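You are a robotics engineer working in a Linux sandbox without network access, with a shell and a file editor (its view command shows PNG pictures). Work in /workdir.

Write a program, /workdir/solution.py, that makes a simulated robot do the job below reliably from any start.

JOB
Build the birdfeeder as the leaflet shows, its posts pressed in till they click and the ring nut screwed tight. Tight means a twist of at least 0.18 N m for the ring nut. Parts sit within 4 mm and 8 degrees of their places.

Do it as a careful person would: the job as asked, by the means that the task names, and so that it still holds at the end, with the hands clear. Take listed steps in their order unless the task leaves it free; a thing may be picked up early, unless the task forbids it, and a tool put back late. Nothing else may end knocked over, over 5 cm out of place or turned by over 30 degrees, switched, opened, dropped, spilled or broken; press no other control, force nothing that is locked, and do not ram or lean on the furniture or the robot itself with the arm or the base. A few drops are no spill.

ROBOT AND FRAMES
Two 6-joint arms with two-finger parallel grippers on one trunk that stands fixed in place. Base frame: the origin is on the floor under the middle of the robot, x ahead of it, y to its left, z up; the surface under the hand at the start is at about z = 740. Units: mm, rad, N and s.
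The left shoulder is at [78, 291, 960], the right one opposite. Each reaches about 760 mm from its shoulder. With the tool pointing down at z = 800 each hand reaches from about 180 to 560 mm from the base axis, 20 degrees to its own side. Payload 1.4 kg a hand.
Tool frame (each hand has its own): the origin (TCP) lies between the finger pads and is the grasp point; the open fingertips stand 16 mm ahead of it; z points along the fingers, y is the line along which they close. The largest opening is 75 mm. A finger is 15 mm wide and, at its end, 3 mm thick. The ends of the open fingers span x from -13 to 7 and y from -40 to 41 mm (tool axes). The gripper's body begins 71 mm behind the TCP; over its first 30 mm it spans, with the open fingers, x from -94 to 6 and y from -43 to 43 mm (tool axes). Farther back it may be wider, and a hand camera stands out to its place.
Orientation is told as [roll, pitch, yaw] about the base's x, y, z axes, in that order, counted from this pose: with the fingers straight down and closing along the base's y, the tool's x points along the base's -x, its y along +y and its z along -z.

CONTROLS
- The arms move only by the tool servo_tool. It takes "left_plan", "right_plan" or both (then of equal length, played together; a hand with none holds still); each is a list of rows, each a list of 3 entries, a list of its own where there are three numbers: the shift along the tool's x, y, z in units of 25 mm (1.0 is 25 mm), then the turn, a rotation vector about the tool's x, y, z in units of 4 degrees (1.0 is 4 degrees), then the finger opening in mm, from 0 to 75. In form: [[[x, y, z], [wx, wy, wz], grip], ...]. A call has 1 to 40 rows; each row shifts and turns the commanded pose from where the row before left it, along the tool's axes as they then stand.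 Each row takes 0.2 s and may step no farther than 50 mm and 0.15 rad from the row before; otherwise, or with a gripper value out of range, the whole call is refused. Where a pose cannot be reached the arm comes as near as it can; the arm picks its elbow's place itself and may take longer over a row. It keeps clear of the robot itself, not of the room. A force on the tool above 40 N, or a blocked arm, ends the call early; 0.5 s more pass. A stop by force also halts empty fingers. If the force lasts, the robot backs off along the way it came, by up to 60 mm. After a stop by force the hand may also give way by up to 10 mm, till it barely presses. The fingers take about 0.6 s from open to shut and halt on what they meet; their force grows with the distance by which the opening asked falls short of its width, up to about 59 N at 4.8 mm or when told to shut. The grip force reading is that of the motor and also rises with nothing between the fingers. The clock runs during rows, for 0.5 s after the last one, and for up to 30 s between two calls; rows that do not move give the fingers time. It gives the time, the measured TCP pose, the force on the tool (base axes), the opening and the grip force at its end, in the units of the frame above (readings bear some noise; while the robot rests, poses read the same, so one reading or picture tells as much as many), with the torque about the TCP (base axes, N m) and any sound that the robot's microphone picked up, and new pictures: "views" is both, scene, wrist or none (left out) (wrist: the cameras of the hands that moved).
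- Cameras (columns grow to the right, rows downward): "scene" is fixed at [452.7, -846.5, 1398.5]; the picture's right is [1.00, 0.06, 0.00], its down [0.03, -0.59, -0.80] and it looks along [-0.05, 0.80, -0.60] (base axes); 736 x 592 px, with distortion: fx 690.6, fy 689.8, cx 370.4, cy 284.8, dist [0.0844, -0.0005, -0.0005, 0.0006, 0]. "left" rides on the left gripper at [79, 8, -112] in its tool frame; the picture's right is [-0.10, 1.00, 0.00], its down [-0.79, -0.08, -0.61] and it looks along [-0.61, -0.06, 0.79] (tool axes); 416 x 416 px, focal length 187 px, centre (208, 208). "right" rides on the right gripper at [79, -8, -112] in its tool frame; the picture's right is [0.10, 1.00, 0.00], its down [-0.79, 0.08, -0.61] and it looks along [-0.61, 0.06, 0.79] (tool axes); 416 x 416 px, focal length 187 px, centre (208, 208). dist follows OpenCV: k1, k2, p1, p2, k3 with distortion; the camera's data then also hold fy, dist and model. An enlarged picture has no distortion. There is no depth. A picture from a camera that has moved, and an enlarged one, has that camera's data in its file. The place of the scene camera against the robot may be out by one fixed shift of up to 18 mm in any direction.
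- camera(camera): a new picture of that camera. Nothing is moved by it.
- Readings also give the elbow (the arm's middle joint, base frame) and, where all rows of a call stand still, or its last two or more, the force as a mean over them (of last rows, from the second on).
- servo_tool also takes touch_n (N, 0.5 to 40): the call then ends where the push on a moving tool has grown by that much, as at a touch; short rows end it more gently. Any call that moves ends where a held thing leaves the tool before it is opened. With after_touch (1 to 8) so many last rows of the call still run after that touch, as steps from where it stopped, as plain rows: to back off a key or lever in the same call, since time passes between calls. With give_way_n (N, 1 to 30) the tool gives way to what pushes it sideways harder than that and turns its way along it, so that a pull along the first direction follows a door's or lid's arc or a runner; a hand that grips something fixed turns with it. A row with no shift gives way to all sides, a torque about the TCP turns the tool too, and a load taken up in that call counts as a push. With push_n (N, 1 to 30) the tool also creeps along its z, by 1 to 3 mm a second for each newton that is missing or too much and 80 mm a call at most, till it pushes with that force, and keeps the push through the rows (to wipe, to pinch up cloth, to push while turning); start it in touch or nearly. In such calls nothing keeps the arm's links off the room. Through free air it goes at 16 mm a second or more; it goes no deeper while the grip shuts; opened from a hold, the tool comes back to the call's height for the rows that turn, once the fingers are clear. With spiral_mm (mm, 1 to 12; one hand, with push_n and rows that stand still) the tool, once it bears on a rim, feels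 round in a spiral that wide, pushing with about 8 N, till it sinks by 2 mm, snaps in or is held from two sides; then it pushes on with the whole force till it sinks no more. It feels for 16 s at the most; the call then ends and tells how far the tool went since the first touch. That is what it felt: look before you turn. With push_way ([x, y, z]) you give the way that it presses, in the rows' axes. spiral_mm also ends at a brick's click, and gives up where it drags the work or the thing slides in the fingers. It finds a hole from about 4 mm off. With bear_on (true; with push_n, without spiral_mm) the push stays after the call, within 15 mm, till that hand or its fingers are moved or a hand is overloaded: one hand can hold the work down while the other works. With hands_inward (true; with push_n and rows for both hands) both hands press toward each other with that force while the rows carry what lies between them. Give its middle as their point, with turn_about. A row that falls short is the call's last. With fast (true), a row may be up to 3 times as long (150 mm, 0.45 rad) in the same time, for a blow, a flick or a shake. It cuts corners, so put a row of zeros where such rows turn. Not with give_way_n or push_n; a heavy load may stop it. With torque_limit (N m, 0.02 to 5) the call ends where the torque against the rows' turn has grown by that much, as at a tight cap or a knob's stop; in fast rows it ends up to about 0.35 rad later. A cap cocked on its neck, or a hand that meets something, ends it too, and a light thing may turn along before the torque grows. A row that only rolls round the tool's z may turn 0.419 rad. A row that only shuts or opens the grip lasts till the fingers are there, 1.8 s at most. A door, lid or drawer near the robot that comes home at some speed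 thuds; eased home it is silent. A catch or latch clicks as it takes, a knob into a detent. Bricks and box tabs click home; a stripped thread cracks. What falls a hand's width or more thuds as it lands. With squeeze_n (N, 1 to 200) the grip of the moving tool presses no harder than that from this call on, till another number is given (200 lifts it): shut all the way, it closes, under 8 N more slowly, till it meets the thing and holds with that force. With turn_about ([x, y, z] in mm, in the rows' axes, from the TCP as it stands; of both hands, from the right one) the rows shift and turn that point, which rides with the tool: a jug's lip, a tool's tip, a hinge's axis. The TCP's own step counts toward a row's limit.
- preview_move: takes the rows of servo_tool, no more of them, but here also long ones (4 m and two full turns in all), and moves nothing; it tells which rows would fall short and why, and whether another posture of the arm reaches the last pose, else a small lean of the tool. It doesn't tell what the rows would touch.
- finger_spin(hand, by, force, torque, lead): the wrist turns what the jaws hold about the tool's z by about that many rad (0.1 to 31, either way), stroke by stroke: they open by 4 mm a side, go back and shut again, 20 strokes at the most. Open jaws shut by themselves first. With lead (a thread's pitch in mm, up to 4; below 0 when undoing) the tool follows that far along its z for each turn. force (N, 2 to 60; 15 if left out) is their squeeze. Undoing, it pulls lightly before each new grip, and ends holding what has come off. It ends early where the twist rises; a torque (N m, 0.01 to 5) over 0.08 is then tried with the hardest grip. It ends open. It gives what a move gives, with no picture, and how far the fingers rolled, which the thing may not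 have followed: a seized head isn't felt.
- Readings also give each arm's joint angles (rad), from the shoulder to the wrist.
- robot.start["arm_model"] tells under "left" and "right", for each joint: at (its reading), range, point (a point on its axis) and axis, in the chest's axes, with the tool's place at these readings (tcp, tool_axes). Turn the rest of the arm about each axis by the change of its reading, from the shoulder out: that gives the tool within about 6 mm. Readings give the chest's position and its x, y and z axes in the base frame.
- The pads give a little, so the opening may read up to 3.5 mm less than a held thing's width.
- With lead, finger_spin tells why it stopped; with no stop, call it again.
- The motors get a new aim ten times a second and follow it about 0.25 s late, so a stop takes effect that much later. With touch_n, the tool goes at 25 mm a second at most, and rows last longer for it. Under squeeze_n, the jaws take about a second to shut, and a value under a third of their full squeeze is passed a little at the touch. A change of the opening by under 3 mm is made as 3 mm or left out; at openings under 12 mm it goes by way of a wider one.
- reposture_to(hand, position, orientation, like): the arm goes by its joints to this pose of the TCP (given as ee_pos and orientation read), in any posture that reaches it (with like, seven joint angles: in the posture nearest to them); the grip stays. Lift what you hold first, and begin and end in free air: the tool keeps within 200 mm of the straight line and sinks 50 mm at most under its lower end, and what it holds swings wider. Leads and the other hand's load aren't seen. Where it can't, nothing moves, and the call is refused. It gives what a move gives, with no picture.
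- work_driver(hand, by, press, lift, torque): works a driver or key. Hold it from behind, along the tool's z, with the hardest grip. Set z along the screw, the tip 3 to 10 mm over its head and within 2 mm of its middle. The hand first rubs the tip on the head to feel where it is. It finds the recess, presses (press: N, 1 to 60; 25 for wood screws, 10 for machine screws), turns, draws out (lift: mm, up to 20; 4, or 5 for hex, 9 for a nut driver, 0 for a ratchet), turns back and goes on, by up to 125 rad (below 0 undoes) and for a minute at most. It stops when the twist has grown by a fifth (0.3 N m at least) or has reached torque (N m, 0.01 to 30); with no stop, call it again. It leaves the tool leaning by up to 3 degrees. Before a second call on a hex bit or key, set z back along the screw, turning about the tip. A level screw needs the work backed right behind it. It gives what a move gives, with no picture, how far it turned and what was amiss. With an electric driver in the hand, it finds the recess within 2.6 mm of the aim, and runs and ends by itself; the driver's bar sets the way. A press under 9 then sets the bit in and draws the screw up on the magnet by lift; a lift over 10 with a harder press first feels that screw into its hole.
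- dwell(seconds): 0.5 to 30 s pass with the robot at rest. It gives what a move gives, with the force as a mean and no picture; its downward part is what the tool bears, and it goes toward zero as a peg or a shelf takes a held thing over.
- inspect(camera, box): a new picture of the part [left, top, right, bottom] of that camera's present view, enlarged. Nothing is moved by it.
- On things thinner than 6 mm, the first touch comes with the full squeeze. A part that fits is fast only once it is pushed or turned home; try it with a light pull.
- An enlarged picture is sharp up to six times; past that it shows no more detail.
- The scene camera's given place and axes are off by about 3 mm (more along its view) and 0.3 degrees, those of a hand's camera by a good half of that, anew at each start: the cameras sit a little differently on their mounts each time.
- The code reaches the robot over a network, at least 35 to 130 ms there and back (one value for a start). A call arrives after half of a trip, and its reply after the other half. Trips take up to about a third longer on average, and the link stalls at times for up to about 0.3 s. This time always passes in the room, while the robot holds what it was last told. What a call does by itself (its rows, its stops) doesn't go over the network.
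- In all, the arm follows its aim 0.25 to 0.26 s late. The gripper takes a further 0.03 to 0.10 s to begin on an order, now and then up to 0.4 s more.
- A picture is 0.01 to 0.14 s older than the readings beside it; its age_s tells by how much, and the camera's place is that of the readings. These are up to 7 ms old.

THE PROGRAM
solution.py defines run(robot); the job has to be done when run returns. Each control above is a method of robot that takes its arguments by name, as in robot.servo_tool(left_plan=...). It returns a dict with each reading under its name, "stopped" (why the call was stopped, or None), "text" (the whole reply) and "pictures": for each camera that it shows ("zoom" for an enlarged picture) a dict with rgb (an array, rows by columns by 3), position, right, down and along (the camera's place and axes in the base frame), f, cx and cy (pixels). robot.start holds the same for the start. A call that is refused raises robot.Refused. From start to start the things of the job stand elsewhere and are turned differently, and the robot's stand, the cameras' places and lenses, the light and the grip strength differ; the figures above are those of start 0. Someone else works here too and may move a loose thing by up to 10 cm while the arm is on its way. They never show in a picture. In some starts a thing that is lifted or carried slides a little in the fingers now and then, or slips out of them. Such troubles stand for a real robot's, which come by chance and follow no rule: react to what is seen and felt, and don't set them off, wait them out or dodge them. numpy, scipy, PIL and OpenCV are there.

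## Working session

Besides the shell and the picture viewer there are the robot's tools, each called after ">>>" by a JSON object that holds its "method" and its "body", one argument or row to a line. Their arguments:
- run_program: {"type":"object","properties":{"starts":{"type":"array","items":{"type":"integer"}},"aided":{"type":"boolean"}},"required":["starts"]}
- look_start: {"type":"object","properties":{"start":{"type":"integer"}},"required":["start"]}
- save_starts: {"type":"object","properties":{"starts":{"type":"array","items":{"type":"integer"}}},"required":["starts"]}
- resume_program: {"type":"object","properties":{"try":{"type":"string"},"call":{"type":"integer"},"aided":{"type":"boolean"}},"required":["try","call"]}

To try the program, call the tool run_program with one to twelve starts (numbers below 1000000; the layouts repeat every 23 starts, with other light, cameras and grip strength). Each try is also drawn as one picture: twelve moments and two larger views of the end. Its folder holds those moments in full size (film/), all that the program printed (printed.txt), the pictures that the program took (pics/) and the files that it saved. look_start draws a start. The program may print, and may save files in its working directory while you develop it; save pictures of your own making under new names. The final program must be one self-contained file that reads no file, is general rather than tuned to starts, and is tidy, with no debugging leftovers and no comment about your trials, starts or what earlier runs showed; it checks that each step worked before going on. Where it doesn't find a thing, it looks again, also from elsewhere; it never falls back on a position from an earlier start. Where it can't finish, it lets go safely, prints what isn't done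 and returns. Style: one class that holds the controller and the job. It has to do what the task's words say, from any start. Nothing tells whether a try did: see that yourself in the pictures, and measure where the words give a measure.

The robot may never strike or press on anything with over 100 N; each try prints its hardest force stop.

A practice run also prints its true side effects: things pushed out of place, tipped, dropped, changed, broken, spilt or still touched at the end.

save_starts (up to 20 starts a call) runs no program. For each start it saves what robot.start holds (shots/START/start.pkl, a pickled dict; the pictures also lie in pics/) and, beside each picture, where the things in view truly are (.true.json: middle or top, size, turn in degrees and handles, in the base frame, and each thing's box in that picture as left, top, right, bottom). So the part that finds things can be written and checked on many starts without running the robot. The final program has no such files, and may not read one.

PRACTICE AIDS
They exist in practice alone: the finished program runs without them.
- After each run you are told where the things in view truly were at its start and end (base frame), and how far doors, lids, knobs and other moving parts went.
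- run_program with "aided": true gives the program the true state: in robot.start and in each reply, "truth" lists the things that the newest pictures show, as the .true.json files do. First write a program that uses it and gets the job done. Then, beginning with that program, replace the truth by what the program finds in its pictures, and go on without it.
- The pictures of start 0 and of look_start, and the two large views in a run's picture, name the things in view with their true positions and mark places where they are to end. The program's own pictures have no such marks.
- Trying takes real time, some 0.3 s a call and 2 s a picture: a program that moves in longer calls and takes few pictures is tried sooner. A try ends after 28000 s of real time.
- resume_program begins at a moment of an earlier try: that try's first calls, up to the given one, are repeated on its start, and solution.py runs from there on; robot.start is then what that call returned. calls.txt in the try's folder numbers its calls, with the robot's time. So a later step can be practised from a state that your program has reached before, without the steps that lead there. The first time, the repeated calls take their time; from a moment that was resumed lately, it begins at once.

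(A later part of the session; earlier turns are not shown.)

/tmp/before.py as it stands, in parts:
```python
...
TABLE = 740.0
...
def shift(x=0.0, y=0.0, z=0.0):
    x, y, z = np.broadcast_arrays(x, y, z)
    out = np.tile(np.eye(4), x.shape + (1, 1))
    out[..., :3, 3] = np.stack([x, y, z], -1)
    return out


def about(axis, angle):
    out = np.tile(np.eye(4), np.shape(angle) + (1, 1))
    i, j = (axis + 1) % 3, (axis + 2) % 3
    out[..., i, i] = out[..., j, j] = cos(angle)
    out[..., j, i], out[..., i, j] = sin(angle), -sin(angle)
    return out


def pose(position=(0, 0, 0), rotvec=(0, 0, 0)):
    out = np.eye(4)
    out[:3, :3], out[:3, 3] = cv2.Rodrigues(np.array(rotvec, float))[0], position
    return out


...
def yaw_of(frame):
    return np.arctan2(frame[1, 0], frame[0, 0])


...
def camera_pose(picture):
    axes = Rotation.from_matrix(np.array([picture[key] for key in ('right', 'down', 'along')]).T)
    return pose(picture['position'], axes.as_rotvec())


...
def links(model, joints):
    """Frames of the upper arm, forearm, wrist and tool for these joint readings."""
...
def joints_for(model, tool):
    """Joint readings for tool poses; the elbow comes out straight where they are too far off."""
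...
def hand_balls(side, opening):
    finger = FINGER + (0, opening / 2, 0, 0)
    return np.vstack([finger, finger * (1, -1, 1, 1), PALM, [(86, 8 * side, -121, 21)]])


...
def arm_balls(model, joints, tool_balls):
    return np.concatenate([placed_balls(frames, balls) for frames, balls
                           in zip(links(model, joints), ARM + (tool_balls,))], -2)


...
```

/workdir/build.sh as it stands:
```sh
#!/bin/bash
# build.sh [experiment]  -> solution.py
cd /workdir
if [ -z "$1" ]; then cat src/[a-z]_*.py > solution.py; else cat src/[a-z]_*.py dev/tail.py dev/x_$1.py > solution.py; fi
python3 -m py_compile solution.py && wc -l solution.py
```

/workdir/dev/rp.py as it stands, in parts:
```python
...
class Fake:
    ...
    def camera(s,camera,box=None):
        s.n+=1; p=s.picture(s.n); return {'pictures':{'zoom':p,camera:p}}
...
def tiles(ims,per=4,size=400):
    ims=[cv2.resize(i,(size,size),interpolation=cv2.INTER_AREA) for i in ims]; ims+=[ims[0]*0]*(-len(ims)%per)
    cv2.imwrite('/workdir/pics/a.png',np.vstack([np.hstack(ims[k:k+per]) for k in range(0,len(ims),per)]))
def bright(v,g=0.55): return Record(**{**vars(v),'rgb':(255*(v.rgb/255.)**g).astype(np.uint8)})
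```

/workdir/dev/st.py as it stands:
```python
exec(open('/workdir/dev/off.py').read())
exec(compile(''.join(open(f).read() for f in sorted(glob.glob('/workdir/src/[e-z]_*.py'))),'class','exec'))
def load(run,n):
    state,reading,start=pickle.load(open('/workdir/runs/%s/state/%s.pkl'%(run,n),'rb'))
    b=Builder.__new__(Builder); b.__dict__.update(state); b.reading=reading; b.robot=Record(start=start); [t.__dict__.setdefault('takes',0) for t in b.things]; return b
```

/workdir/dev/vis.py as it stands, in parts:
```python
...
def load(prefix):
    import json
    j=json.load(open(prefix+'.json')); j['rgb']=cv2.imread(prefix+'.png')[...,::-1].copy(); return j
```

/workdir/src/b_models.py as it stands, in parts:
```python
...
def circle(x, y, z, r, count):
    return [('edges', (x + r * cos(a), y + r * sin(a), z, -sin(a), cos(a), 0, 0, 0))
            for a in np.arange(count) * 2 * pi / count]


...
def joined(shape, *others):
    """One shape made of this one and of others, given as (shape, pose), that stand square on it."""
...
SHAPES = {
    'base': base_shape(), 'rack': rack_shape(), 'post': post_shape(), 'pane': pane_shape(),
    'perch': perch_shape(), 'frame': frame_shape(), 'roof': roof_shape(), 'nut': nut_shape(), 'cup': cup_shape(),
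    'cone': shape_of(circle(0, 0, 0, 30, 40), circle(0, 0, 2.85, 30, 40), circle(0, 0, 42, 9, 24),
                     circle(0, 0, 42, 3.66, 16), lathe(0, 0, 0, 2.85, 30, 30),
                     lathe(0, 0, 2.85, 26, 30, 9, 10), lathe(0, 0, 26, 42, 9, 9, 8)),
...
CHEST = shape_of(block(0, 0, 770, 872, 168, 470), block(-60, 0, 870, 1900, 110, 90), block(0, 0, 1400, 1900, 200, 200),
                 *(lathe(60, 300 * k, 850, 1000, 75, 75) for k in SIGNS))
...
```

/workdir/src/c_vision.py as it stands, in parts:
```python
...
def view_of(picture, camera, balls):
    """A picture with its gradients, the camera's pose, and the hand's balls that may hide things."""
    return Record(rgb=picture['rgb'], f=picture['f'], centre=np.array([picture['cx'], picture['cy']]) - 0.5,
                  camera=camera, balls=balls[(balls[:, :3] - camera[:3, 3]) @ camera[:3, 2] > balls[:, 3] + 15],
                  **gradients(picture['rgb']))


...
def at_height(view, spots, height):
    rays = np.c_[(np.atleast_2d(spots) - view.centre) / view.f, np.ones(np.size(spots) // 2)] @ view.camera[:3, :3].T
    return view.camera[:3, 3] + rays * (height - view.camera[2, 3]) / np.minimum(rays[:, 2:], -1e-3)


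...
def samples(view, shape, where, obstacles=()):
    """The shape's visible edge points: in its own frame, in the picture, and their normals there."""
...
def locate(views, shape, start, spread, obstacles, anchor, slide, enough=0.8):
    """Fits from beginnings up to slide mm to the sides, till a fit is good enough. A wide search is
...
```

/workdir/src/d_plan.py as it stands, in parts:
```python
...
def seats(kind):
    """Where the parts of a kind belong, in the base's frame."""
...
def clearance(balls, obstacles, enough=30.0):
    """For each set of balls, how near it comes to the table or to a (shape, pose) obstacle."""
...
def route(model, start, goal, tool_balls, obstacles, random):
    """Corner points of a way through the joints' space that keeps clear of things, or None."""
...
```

View /workdir/pics/a.png

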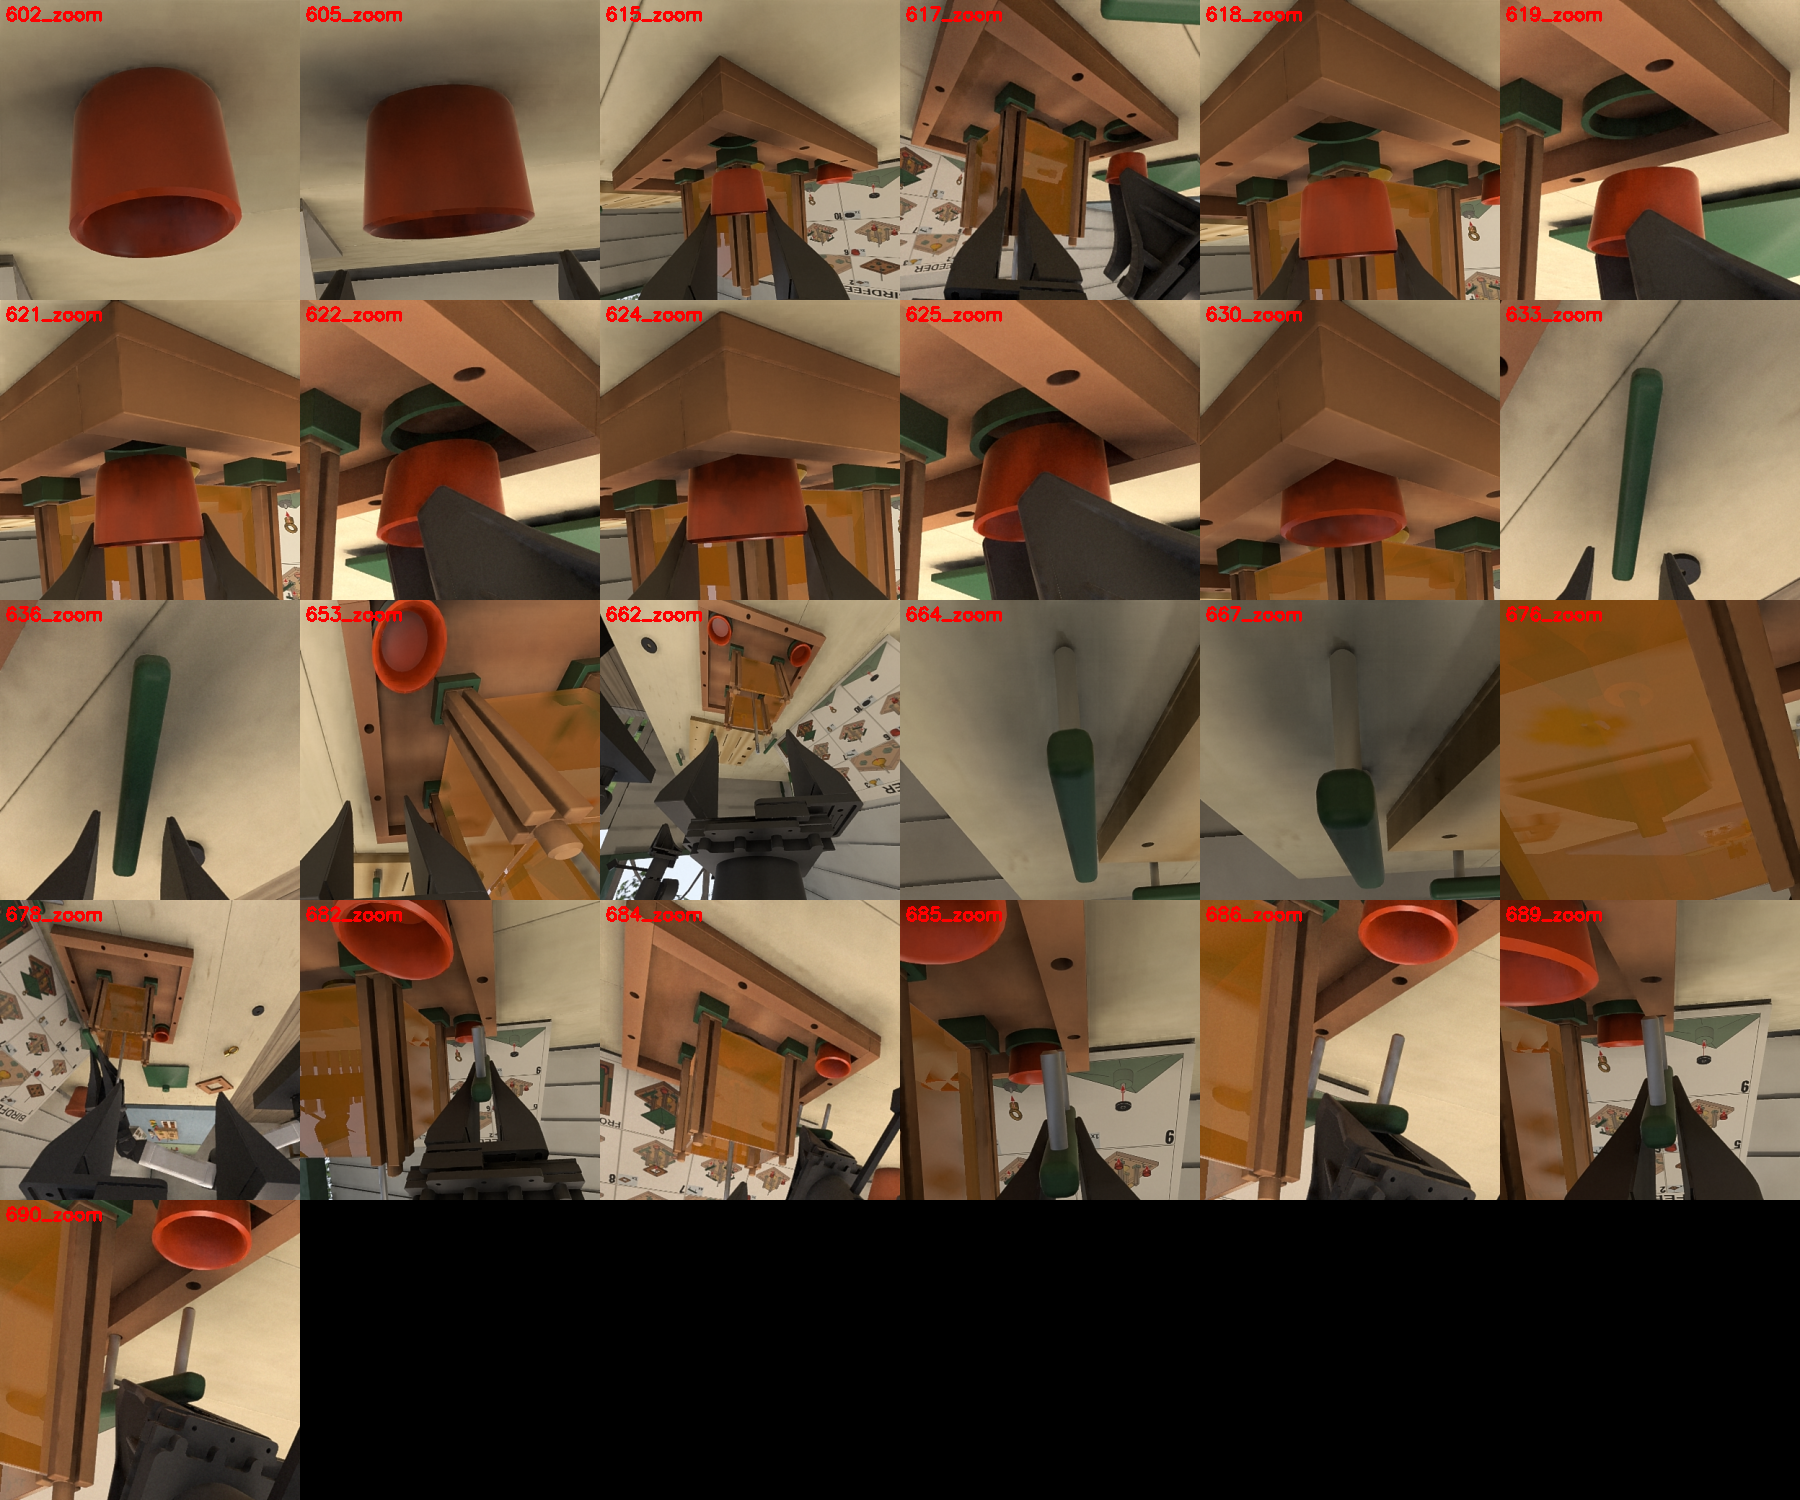

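```bash
cd /workdir && cat > /tmp/f1.py <<'E'
exec(open('/workdir/dev/rp.py').read())
def V(run,name):
    f='/workdir/runs/%s/pics/%s.png'%(run,name); d=json.load(open(f[:-3]+'json')); d['rgb']=cv2.imread(f)[...,::-1].copy()
    return view_of(d,camera_pose(d),np.zeros((0,4)))
run='072_start184018'
sh=joined(SHAPES['base'],*((SHAPES[k],s) for k in('post','pane','cup') for s in seats(k)))
ims=[]
for n in ('617_zoom','653_zoom','662_zoom','678_zoom','684_zoom','713_zoom','728_zoom','756_zoom'):
    v=V(run,n)
    r=max((locate([v],sh,shift(x,y,TABLE)@about(2,radians(a)),(30,30,15,4,4,8),[],sh.middle,40,0.72) for x,y,a in((517,70,182),(480,60,178),(488,23,170),(510,20,170))),key=worth)
    print(n,'base',r.pose[:3,3].round(),round(np.degrees(yaw_of(r.pose))),round(r.quality,2),'cam',v.camera[:3,3].round())
    ims.append(v.rgb[...,::-1])
tiles([V(run,n).rgb[...,::-1] for n in('662_zoom','678_zoom','728_zoom')],3,640)
E
python3 /tmp/f1.py
```

```text
617_zoom base [525.  80. 763.] -178 0.72 cam [330. -58. 870.]
653_zoom base [522.  72. 748.] -175 0.7 cam [409. 164. 922.]
662_zoom base [491.  72. 743.] -175 0.83 cam [ 407.  233. 1077.]
678_zoom base [568.  48. 748.] -180 0.39 cam [ 432. -279. 1117.]
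684_zoom base [529.  54. 774.] 178 0.27 cam [203.   6. 973.]
713_zoom base [493.  36. 746.] 174 0.31 cam [424. 240. 948.]
728_zoom base [499.  28. 744.] 174 0.81 cam [ 418.  198. 1070.]
756_zoom base [494.  31. 736.] 173 0.82 cam [ 489.  273. 1019.]
```

View /workdir/pics/a.png

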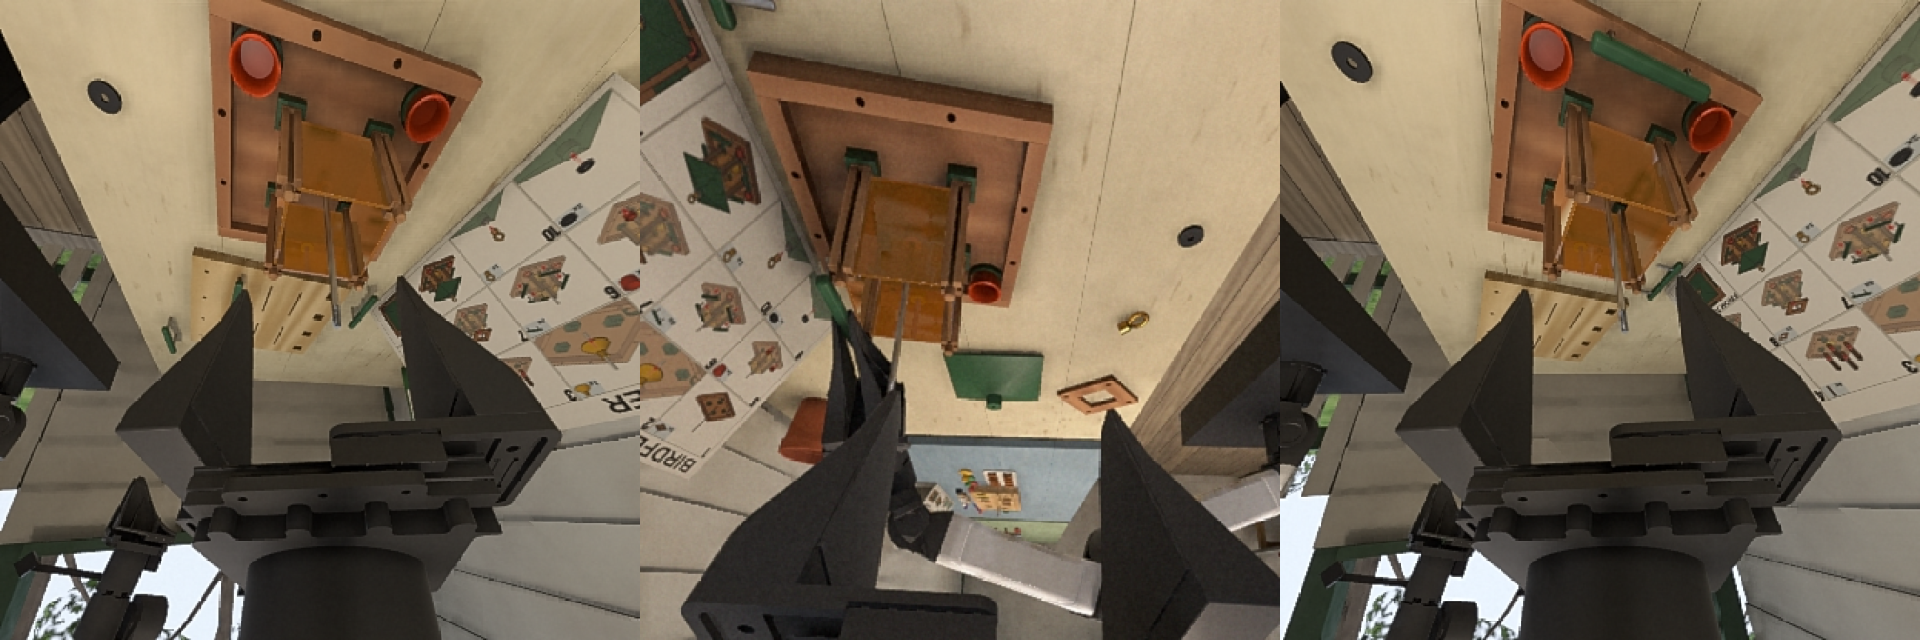

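```bash
cd /workdir && cat > /tmp/f2.py <<'E'
exec(open('/tmp/f1.py').read().split("ims=[]")[0])
for n in ('633','636','653','662','664','667','676','678','682','684','717','732','832','835'):
    v=V(run,n+'_zoom'); d=json.load(open('/workdir/runs/%s/pics/%s_zoom.json'%(run,n)))
    print(n,v.camera[:3,3].round(),'along',v.camera[:3,2].round(2),'right',v.camera[:3,0].round(2),'mid',at_height(v,np.array(v.rgb.shape[:2])/2,TABLE+25).round(),d.get('camera'),d.get('of'))
for n in ('662_zoom','728_zoom','736_right','742_right'):
    v=V(run,n); s=SHAPES['rack']
    r=max((locate([v],s,shift(x,y,TABLE)@about(2,radians(a)),(30,30,15,4,4,8),[],s.middle,40,0.72) for x,y,a in((552,-258,-5),(552,-290,-5),(560,-320,-10),(552,-290,5))),key=worth)
    print(n,'rack',r.pose[:3,3].round(),round(np.degrees(yaw_of(r.pose))),round(r.quality,2))
v=V(run,'678_zoom'); k=len(v.rgb)/640
print('678 corners',at_height(v,np.array([(107,68),(412,122)])*k,TABLE+24).round(), 'perch end',at_height(v,np.array([(85,28)])*k,TABLE+6).round(),'washer',at_height(v,np.array([(550,236)])*k,TABLE+5).round())
E
python3 /tmp/f2.py
```

```text
633 [404. -31. 941.] along [-0.46  0.59 -0.66] right [-0.72 -0.68 -0.11] mid [[345.  41. 765.]] None None
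636 [405. -26. 910.] along [-0.48  0.59 -0.65] right [-0.72 -0.69 -0.09] mid [[341.  45. 765.]] None None
653 [409. 164. 922.] along [ 0.02 -0.75 -0.66] right [ 1.   -0.02  0.05] mid [[479.  75. 765.]] None None
662 [ 407.  233. 1077.] along [ 0.31 -0.78 -0.54] right [0.94 0.33 0.07] mid [[ 588. -215.  765.]] None None
664 [ 255. -213.  843.] along [ 0.04 -1.    0.07] right [1.   0.04 0.05] mid [[ 254. -345.  765.]] None None
667 [ 260. -212.  816.] along [ 0.04 -1.    0.07] right [1.   0.04 0.03] mid [[ 262. -342.  765.]] None None
676 [619. 163. 855.] along [-0.13 -0.97  0.23] right [ 0.97 -0.08  0.22] mid [[502. -52. 765.]] None None
678 [ 432. -279. 1117.] along [ 0.07  0.95 -0.32] right [-0.99  0.02 -0.14] mid [[548. 210. 765.]] None None
682 [435. 161. 828.] along [ 0.98 -0.19  0.07] right [0.19 0.98 0.03] mid [[887. -19. 765.]] None None
684 [203.   6. 973.] along [0.9  0.43 0.02] right [-0.43  0.9  -0.1 ] mid [[589.  73. 765.]] None None
717 [475. 113. 936.] along [-0.04 -0.6  -0.8 ] right [ 0.97 -0.21  0.1 ] mid [[544.  42. 765.]] None None
732 [ 398. -346.  868.] along [-0.01  0.98 -0.18] right [-0.99 -0.04 -0.15] mid [[ 398. -188.  765.]] None None
832 [ 612. -279.  918.] along [ 0.12  0.86 -0.5 ] right [-0.93 -0.08 -0.36] mid [[ 631. -169.  765.]] None None
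835 [ 609. -276.  888.] along [ 0.24  0.84 -0.48] right [-0.93  0.05 -0.38] mid [[ 645. -167.  765.]] None None
662_zoom rack [ 579. -245.  742.] -2 0.74
728_zoom rack [ 573. -344.  744.] -9 0.73
736_right rack [ 554. -348.  761.] -9 0.83
742_right rack [ 554. -333.  756.] -8 0.77
678 corners [[686. -80. 764.]
 [444. -57. 764.]] perch end [[700. -95. 746.]] washer [[291.  53. 745.]]
```

```bash
cd /workdir && cat > /tmp/f3.py <<'E'
exec(open('/tmp/f1.py').read().split("ims=[]")[0])
ims=[]
for n in ('664_zoom','667_zoom','676_zoom'):
    v=V(run,n); im=bright(v).rgb[...,::-1].copy()
    for col,T in (((0,0,255),shift(552,-258,TABLE)@about(2,radians(-5))),((255,0,0),shift(552,-345,TABLE)@about(2,radians(-11)))):
        for p in samples(v,SHAPES['rack'],T)[1]: cv2.circle(im,tuple(int(c) for c in p),3,col,-1)
    ims.append(im)
tiles(ims,3,560)
E
python3 /tmp/f3.py; sed -n 610,632p runs/072_start184018/calls.txt | tr '\n' ';'
```

```text
610 864.5 s servo_tool;611 867.4 s servo_tool;612 867.5 s inspect;613 876.9 s servo_tool;614 877.0 s inspect;615 878.0 s servo_tool;616 878.9 s servo_tool;617 878.9 s inspect;618 879.7 s servo_tool;619 880.5 s servo_tool;620 881.5 s servo_tool;621 882.4 s servo_tool;622 883.8 s servo_tool;623 884.8 s servo_tool;624 891.7 s servo_tool;625 891.7 s inspect;626 899.7 s servo_tool;627 899.8 s inspect;628 904.2 s servo_tool;629 907.2 s servo_tool;630 912.8 s servo_tool;631 912.8 s inspect;632 917.9 s servo_tool;
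```

View /workdir/pics/a.png

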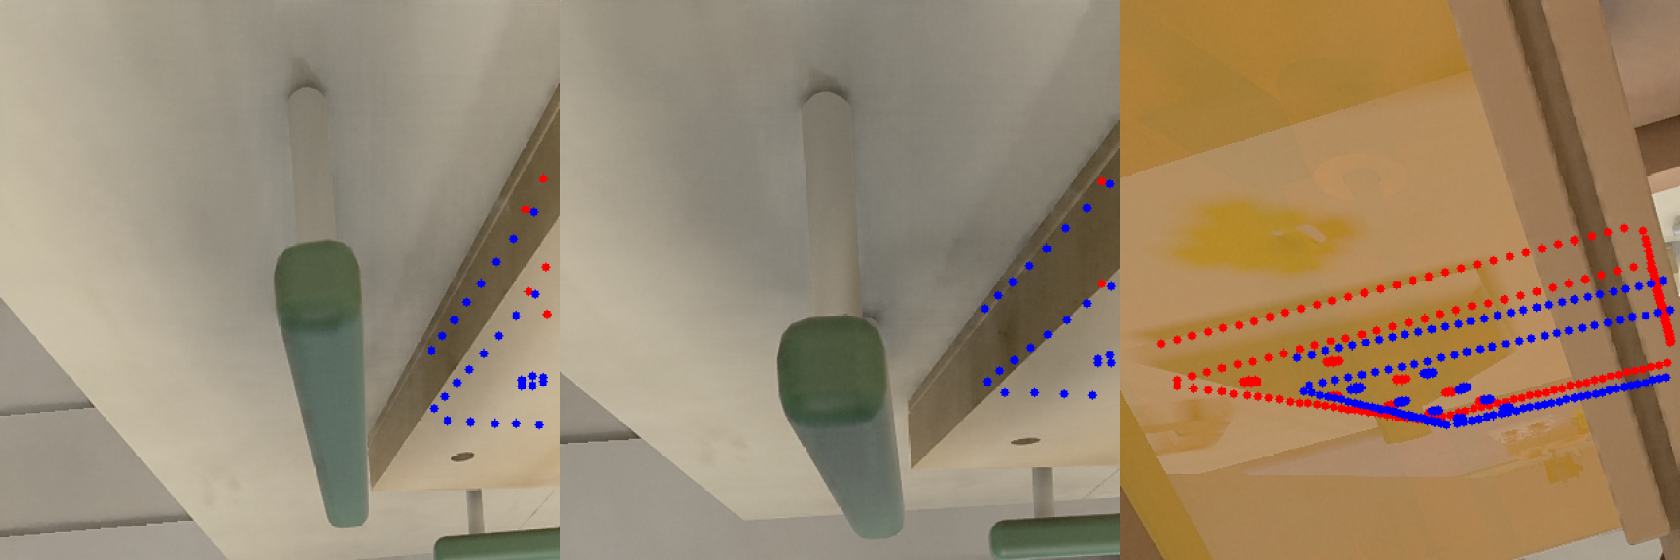

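```bash
cd /workdir && cat > solution.py <<'E'
def run(robot):
    print(robot.start['text'][:900])
    r = robot.camera(camera='scene')
    print([(t['name'], t['centre']) for t in r.get('truth', []) if any(k in t['name'] for k in ('base', 'holder', 'perch'))])
E
```

```text
(no output)
```

>>> {"method": "resume_program", "body": {
  "try": "072_start184018",
  "call": 613,
  "aided": true
}}

```text
start 184018: the program ran to its end; ended at 877 s after 1 calls; force stops 0; side effects: none; picture: runs/073_start184018/film.png
truly, at the start (base frame, mm): birdfeeder base middle [517.0, 70.0, 851.0], turned -178.0 degrees; seed cone middle [513.0, 254.0, 761.0], turned -97.0 degrees; amber pane middle [500.0, -190.0, 798.0], turned -95.0 degrees; bird perch middle [396.0, -172.0, 765.0], turned -95.0 degrees; amber pane middle [489.0, -314.0, 798.0], turned -95.0 degrees; bird perch middle [623.0, -166.0, 761.0], turned 86.0 degrees; amber pane middle [449.0, -185.0, 798.0], turned -95.0 degrees; bird perch middle [342.0, 35.0, 761.0], turned 124.0 degrees; amber pane middle [437.0, -309.0, 798.0], turned -95.0 degrees; bird perch middle [270.0, -345.0, 761.0], turned -88.0 degrees; jelly cup middle [644.0, 275.0, 753.0], turned -39.0 degrees; jelly cup middle [379.0, 249.0, 753.0], turned 53.0 degrees; top frame middle [304.0, 467.0, 746.0], turned 126.0 degrees; birdfeeder roof middle [503.0, 393.0, 773.0], turned 88.0 degrees; roof washer middle [266.0, 76.0, 742.0], turned -143.0 degrees; corner post middle [561.0, -153.0, 812.0], turned -95.0 degrees
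truly, at the end (base frame, mm): birdfeeder base middle [528.0, -98.0, 851.0], turned 168.0 degrees; seed cone middle [528.0, -99.0, 769.0], turned -124.0 degrees; amber pane middle [538.0, -54.0, 818.0], turned -12.0 degrees; bird perch middle [394.0, -253.0, 765.0], turned -102.0 degrees; amber pane middle [518.0, -142.0, 818.0], turned 168.0 degrees; bird perch middle [649.0, -173.0, 756.0], turned 80.0 degrees; amber pane middle [572.0, -108.0, 818.0], turned -102.0 degrees; bird perch middle [356.0, -465.0, 761.0], turned -1.0 degrees; amber pane middle [484.0, -89.0, 818.0], turned -102.0 degrees; bird perch middle [270.0, -345.0, 761.0], turned -88.0 degrees; jelly cup middle [468.0, -5.0, 761.0], turned -95.0 degrees; jelly cup middle [623.0, -39.0, 761.0], turned 11.0 degrees; top frame middle [304.0, 467.0, 746.0], turned 126.0 degrees; birdfeeder roof middle [503.0, 393.0, 773.0], turned 88.0 degrees; roof washer middle [266.0, 76.0, 742.0], turned -143.0 degrees; corner post middle [582.0, -64.0, 816.0], turned 168.0 degrees
t: 876.9
left_ee_pos: [259.5, -350.3, 846.4]
left_orientation: [-0.049, -0.983, -1.433]
left_contact_force: [-2.2, 4.9, 1.3]
left_torque: [0.04, -0.03, 0.04]
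left_width: 24.8
left_finger_force: 0.0
left_joint angles: [1.227, 1.155, 0.0, 0.853, 0.168, 1.351, -0.117]
left_elbow: [148.0, 53.9, 1067.0]
right_ee_pos: [247.4, -457.6, 1034.9]
right_orientation: [-0.075, -0.284, -0.328]
right_contact_force: [-0.3, 0.1, -0.3]
right_torque: [-0.02, -0.01, 0.03]
right_width: 40.1
right_finger_force: 0.1
right_joint angles: [-0.656, -0.192, 0.0, 1.77, 1.271, 1.552, -0.314]
right_elbow: [36.0, -282.1, 1219.1]
left joints allow a turn about the tool's z of: [1.222, -2.094]
chest position: [-0.1, 0.1, 960.0]
chest axes: [[1.0, 0.0, 0.0], [0.0, 1.0, 0.0], [0.0, 0.0, 1.0]]
[('birdfeeder base', [528.0, -98.0, 851.0]), ('bird perch', [394.0, -253.0, 765.0]), ('bird perch', [649.0, -173.0, 756.0]), ('bird perch', [356.0, -465.0, 761.0]), ('bird perch', [270.0, -345.0, 761.0])]
```

```bash
cd /workdir && ./build.sh
```

```text
2379 solution.py
```

```bash
cd /workdir && cat > /tmp/f4.py <<'E'
exec(open('/tmp/f1.py').read().split("ims=[]")[0])
b=load('070_start110',sorted(int(f.split('/')[-1][:-4]) for f in glob.glob('/workdir/runs/070_start110/state/*.pkl'))[0])
arm=b.arms[0]; m=arm.plain
T0=V(run,'662_zoom').camera@inv(arm.told_mount); T1=V(run,'664_zoom').camera@inv(arm.told_mount)
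q0,q1=joints_for(m,T0),joints_for(m,T1); print(T0[:3,3],T1[:3,3],q0.round(2),q1.round(2))
for bp in ((491,72,743),(485,68,740),(480,66,740),(475,66,740),(480,66,750)):
  base=shift(*bp)@about(2,radians(185))
  obs=[(sh,base),(CHEST,np.eye(4))]
  for seed in range(2):
    c=route(m,q0,q1,hand_balls(1,75),obs,np.random.default_rng(seed))
    Q=np.vstack([np.linspace(a,b_,100) for a,b_ in zip(c,c[1:])])
    out=[]
    for op in (75,50,25):
        r=clearance(arm_balls(m,Q,hand_balls(1,op)),obs[:1],60); out.append((op,round(r.min()),links(m,Q[r.argmin()])[3][:3,3].round()))
    print(bp,len(c),links(m,c)[3][:,:3,3].round().tolist(),out)
E
python3 /tmp/f4.py
```

```text
[448.51 130.59 996.31] [ 260.97 -349.55  845.2 ] [ 0.4   0.48  1.16  1.23  1.37 -0.72] [ 1.22  1.16  0.86  0.16  1.35 -0.12]
(491, 72, 743) 3 [[449.0, 131.0, 996.0], [449.0, 131.0, 1021.0], [261.0, -350.0, 845.0]] [(75, 17, array([466.,  50., 992.])), (50, 15, array([465.,  56., 994.])), (25, 19, array([465.,  61., 996.]))]
(491, 72, 743) 3 [[449.0, 131.0, 996.0], [449.0, 131.0, 1021.0], [261.0, -350.0, 845.0]] [(75, 17, array([466.,  50., 992.])), (50, 15, array([465.,  56., 994.])), (25, 19, array([465.,  61., 996.]))]
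(485, 68, 740) 3 [[449.0, 131.0, 996.0], [444.0, 138.0, 1020.0], [261.0, -350.0, 845.0]] [(75, 20, array([464.,  52., 990.])), (50, 14, array([464.,  52., 990.])), (25, 16, array([464.,  57., 992.]))]
(485, 68, 740) 3 [[449.0, 131.0, 996.0], [444.0, 138.0, 1020.0], [261.0, -350.0, 845.0]] [(75, 20, array([464.,  52., 990.])), (50, 14, array([464.,  52., 990.])), (25, 16, array([464.,  57., 992.]))]
(480, 66, 740) 2 [[449.0, 131.0, 996.0], [261.0, -350.0, 845.0]] [(75, 17, array([465.,  51., 971.])), (50, 5, array([464.,  56., 973.])), (25, -2, array([464.,  61., 975.]))]
(480, 66, 740) 2 [[449.0, 131.0, 996.0], [261.0, -350.0, 845.0]] [(75, 17, array([465.,  51., 971.])), (50, 5, array([464.,  56., 973.])), (25, -2, array([464.,  61., 975.]))]
(475, 66, 740) 2 [[449.0, 131.0, 996.0], [261.0, -350.0, 845.0]] [(75, 22, array([465.,  51., 971.])), (50, 10, array([464.,  56., 973.])), (25, -2, array([464.,  61., 975.]))]
(475, 66, 740) 2 [[449.0, 131.0, 996.0], [261.0, -350.0, 845.0]] [(75, 22, array([465.,  51., 971.])), (50, 10, array([464.,  56., 973.])), (25, -2, array([464.,  61., 975.]))]
(480, 66, 750) 2 [[449.0, 131.0, 996.0], [261.0, -350.0, 845.0]] [(75, 15, array([465.,  46., 970.])), (50, 4, array([465.,  51., 971.])), (25, -4, array([463.,  67., 976.]))]
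(480, 66, 750) 2 [[449.0, 131.0, 996.0], [261.0, -350.0, 845.0]] [(75, 15, array([465.,  46., 970.])), (50, 4, array([465.,  51., 971.])), (25, -4, array([463.,  67., 976.]))]
```

```bash
cd /workdir && ls && wc -l src/*.py && grep -n "def " src/e_class.py && cat /tmp/f4.py
```

```text
__pycache__
build.sh
dev
feas.sh
idst.py
mm.py
mont.py
mv.py
pics
resume.txt
runs
sc.py
shots
sl.sh
sm.py
solution.py
src
start0
sv.py
top.sh
   198 src/a_geom.py
   279 src/b_models.py
   356 src/c_vision.py
   245 src/d_plan.py
   489 src/e_class.py
   481 src/f_job.py
    91 src/g_nut.py
   240 src/h_main.py
  2379 total
10:    def __init__(self, robot):
25:    def note(self, reply):
31:    def joints(self, arm):
34:    def tool(self, arm):
37:    def width(self, arm):
40:    def carried(self, arm, *without):
47:    def balls(self, arm, *without):
50:    def other(self, arm):
53:    def free_arm(self, point):
58:    def all_of(self, kind):
62:    def base(self):
65:    def on_feeder(self, thing):
68:    def places(self, kind):
74:    def too_far(self):
79:    def missing(self):
82:    def add(self, kind, where, holder=None):
94:    def move(self, thing, where):
101:    def standing(self, *without):
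107:    def screens(self, *without):
111:    def whole(self, thing, kinds=KINDS):
117:    def firm(self):
124:    def expected(self, kind):
129:    def obstacles(self, arm=None, *without):
140:    def play(self, arm, aims, pace=48.0, **options):
158:    def glide(self, arm, aim, pace=20.0, **options):
162:    def aim_for(self, arm, tool):
165:    def reach(self, arm, tool, pace=20.0, **options):
169:    def creep(self, arm, step, rows=3):
174:    def lack(self, arm, tool):
177:    def step(self, arm, tool, rise=0.0, gain=1.0):
189:    def travel(self, arm, tool):
212:    def set_fingers(self, arm, opening, squeeze=200):
216:    def park(self, arm):
223:    def look(self, arm, points=None):
237:    def lens(self, arm):
241:    def look_at(self, arm, kind, poses, margin):
249:    def gazes(self, arm, point, distances, tilts=range(-10, 40, 15), asides=(0,), alone=False):
267:    def face(self, arm, point, distances, variety=1):
275:    def patches(self, view, table, kind):
289:    def identify(self, arm, kind, guesses):
305:        def proof(result):
327:    def scan(self, arm, kinds):
341:    def rummage(self, thing, body):
346:        def fits(view, starts, reaches):
368:    def search(self, kinds, near=(400, 0)):
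389:    def calibrate_mount(self, arm):
400:    def calibrate(self, arm, landmark, count):
434:    def refind(self, thing, arm):
441:    def strayed(self, thing):
450:    def find_base(self, arm):
463:    def survey(self):
exec(open('/tmp/f1.py').read().split("ims=[]")[0])
b=load('070_start110',sorted(int(f.split('/')[-1][:-4]) for f in glob.glob('/workdir/runs/070_start110/state/*.pkl'))[0])
arm=b.arms[0]; m=arm.plain
T0=V(run,'662_zoom').camera@inv(arm.told_mount); T1=V(run,'664_zoom').camera@inv(arm.told_mount)
q0,q1=joints_for(m,T0),joints_for(m,T1); print(T0[:3,3],T1[:3,3],q0.round(2),q1.round(2))
for bp in ((491,72,743),(485,68,740),(480,66,740),(475,66,740),(480,66,750)):
  base=shift(*bp)@about(2,radians(185))
  obs=[(sh,base),(CHEST,np.eye(4))]
  for seed in range(2):
    c=route(m,q0,q1,hand_balls(1,75),obs,np.random.default_rng(seed))
    Q=np.vstack([np.linspace(a,b_,100) for a,b_ in zip(c,c[1:])])
    out=[]
    for op in (75,50,25):
        r=clearance(arm_balls(m,Q,hand_balls(1,op)),obs[:1],60); out.append((op,round(r.min()),links(m,Q[r.argmin()])[3][:3,3].round()))
    print(bp,len(c),links(m,c)[3][:,:3,3].round().tolist(),out)
```

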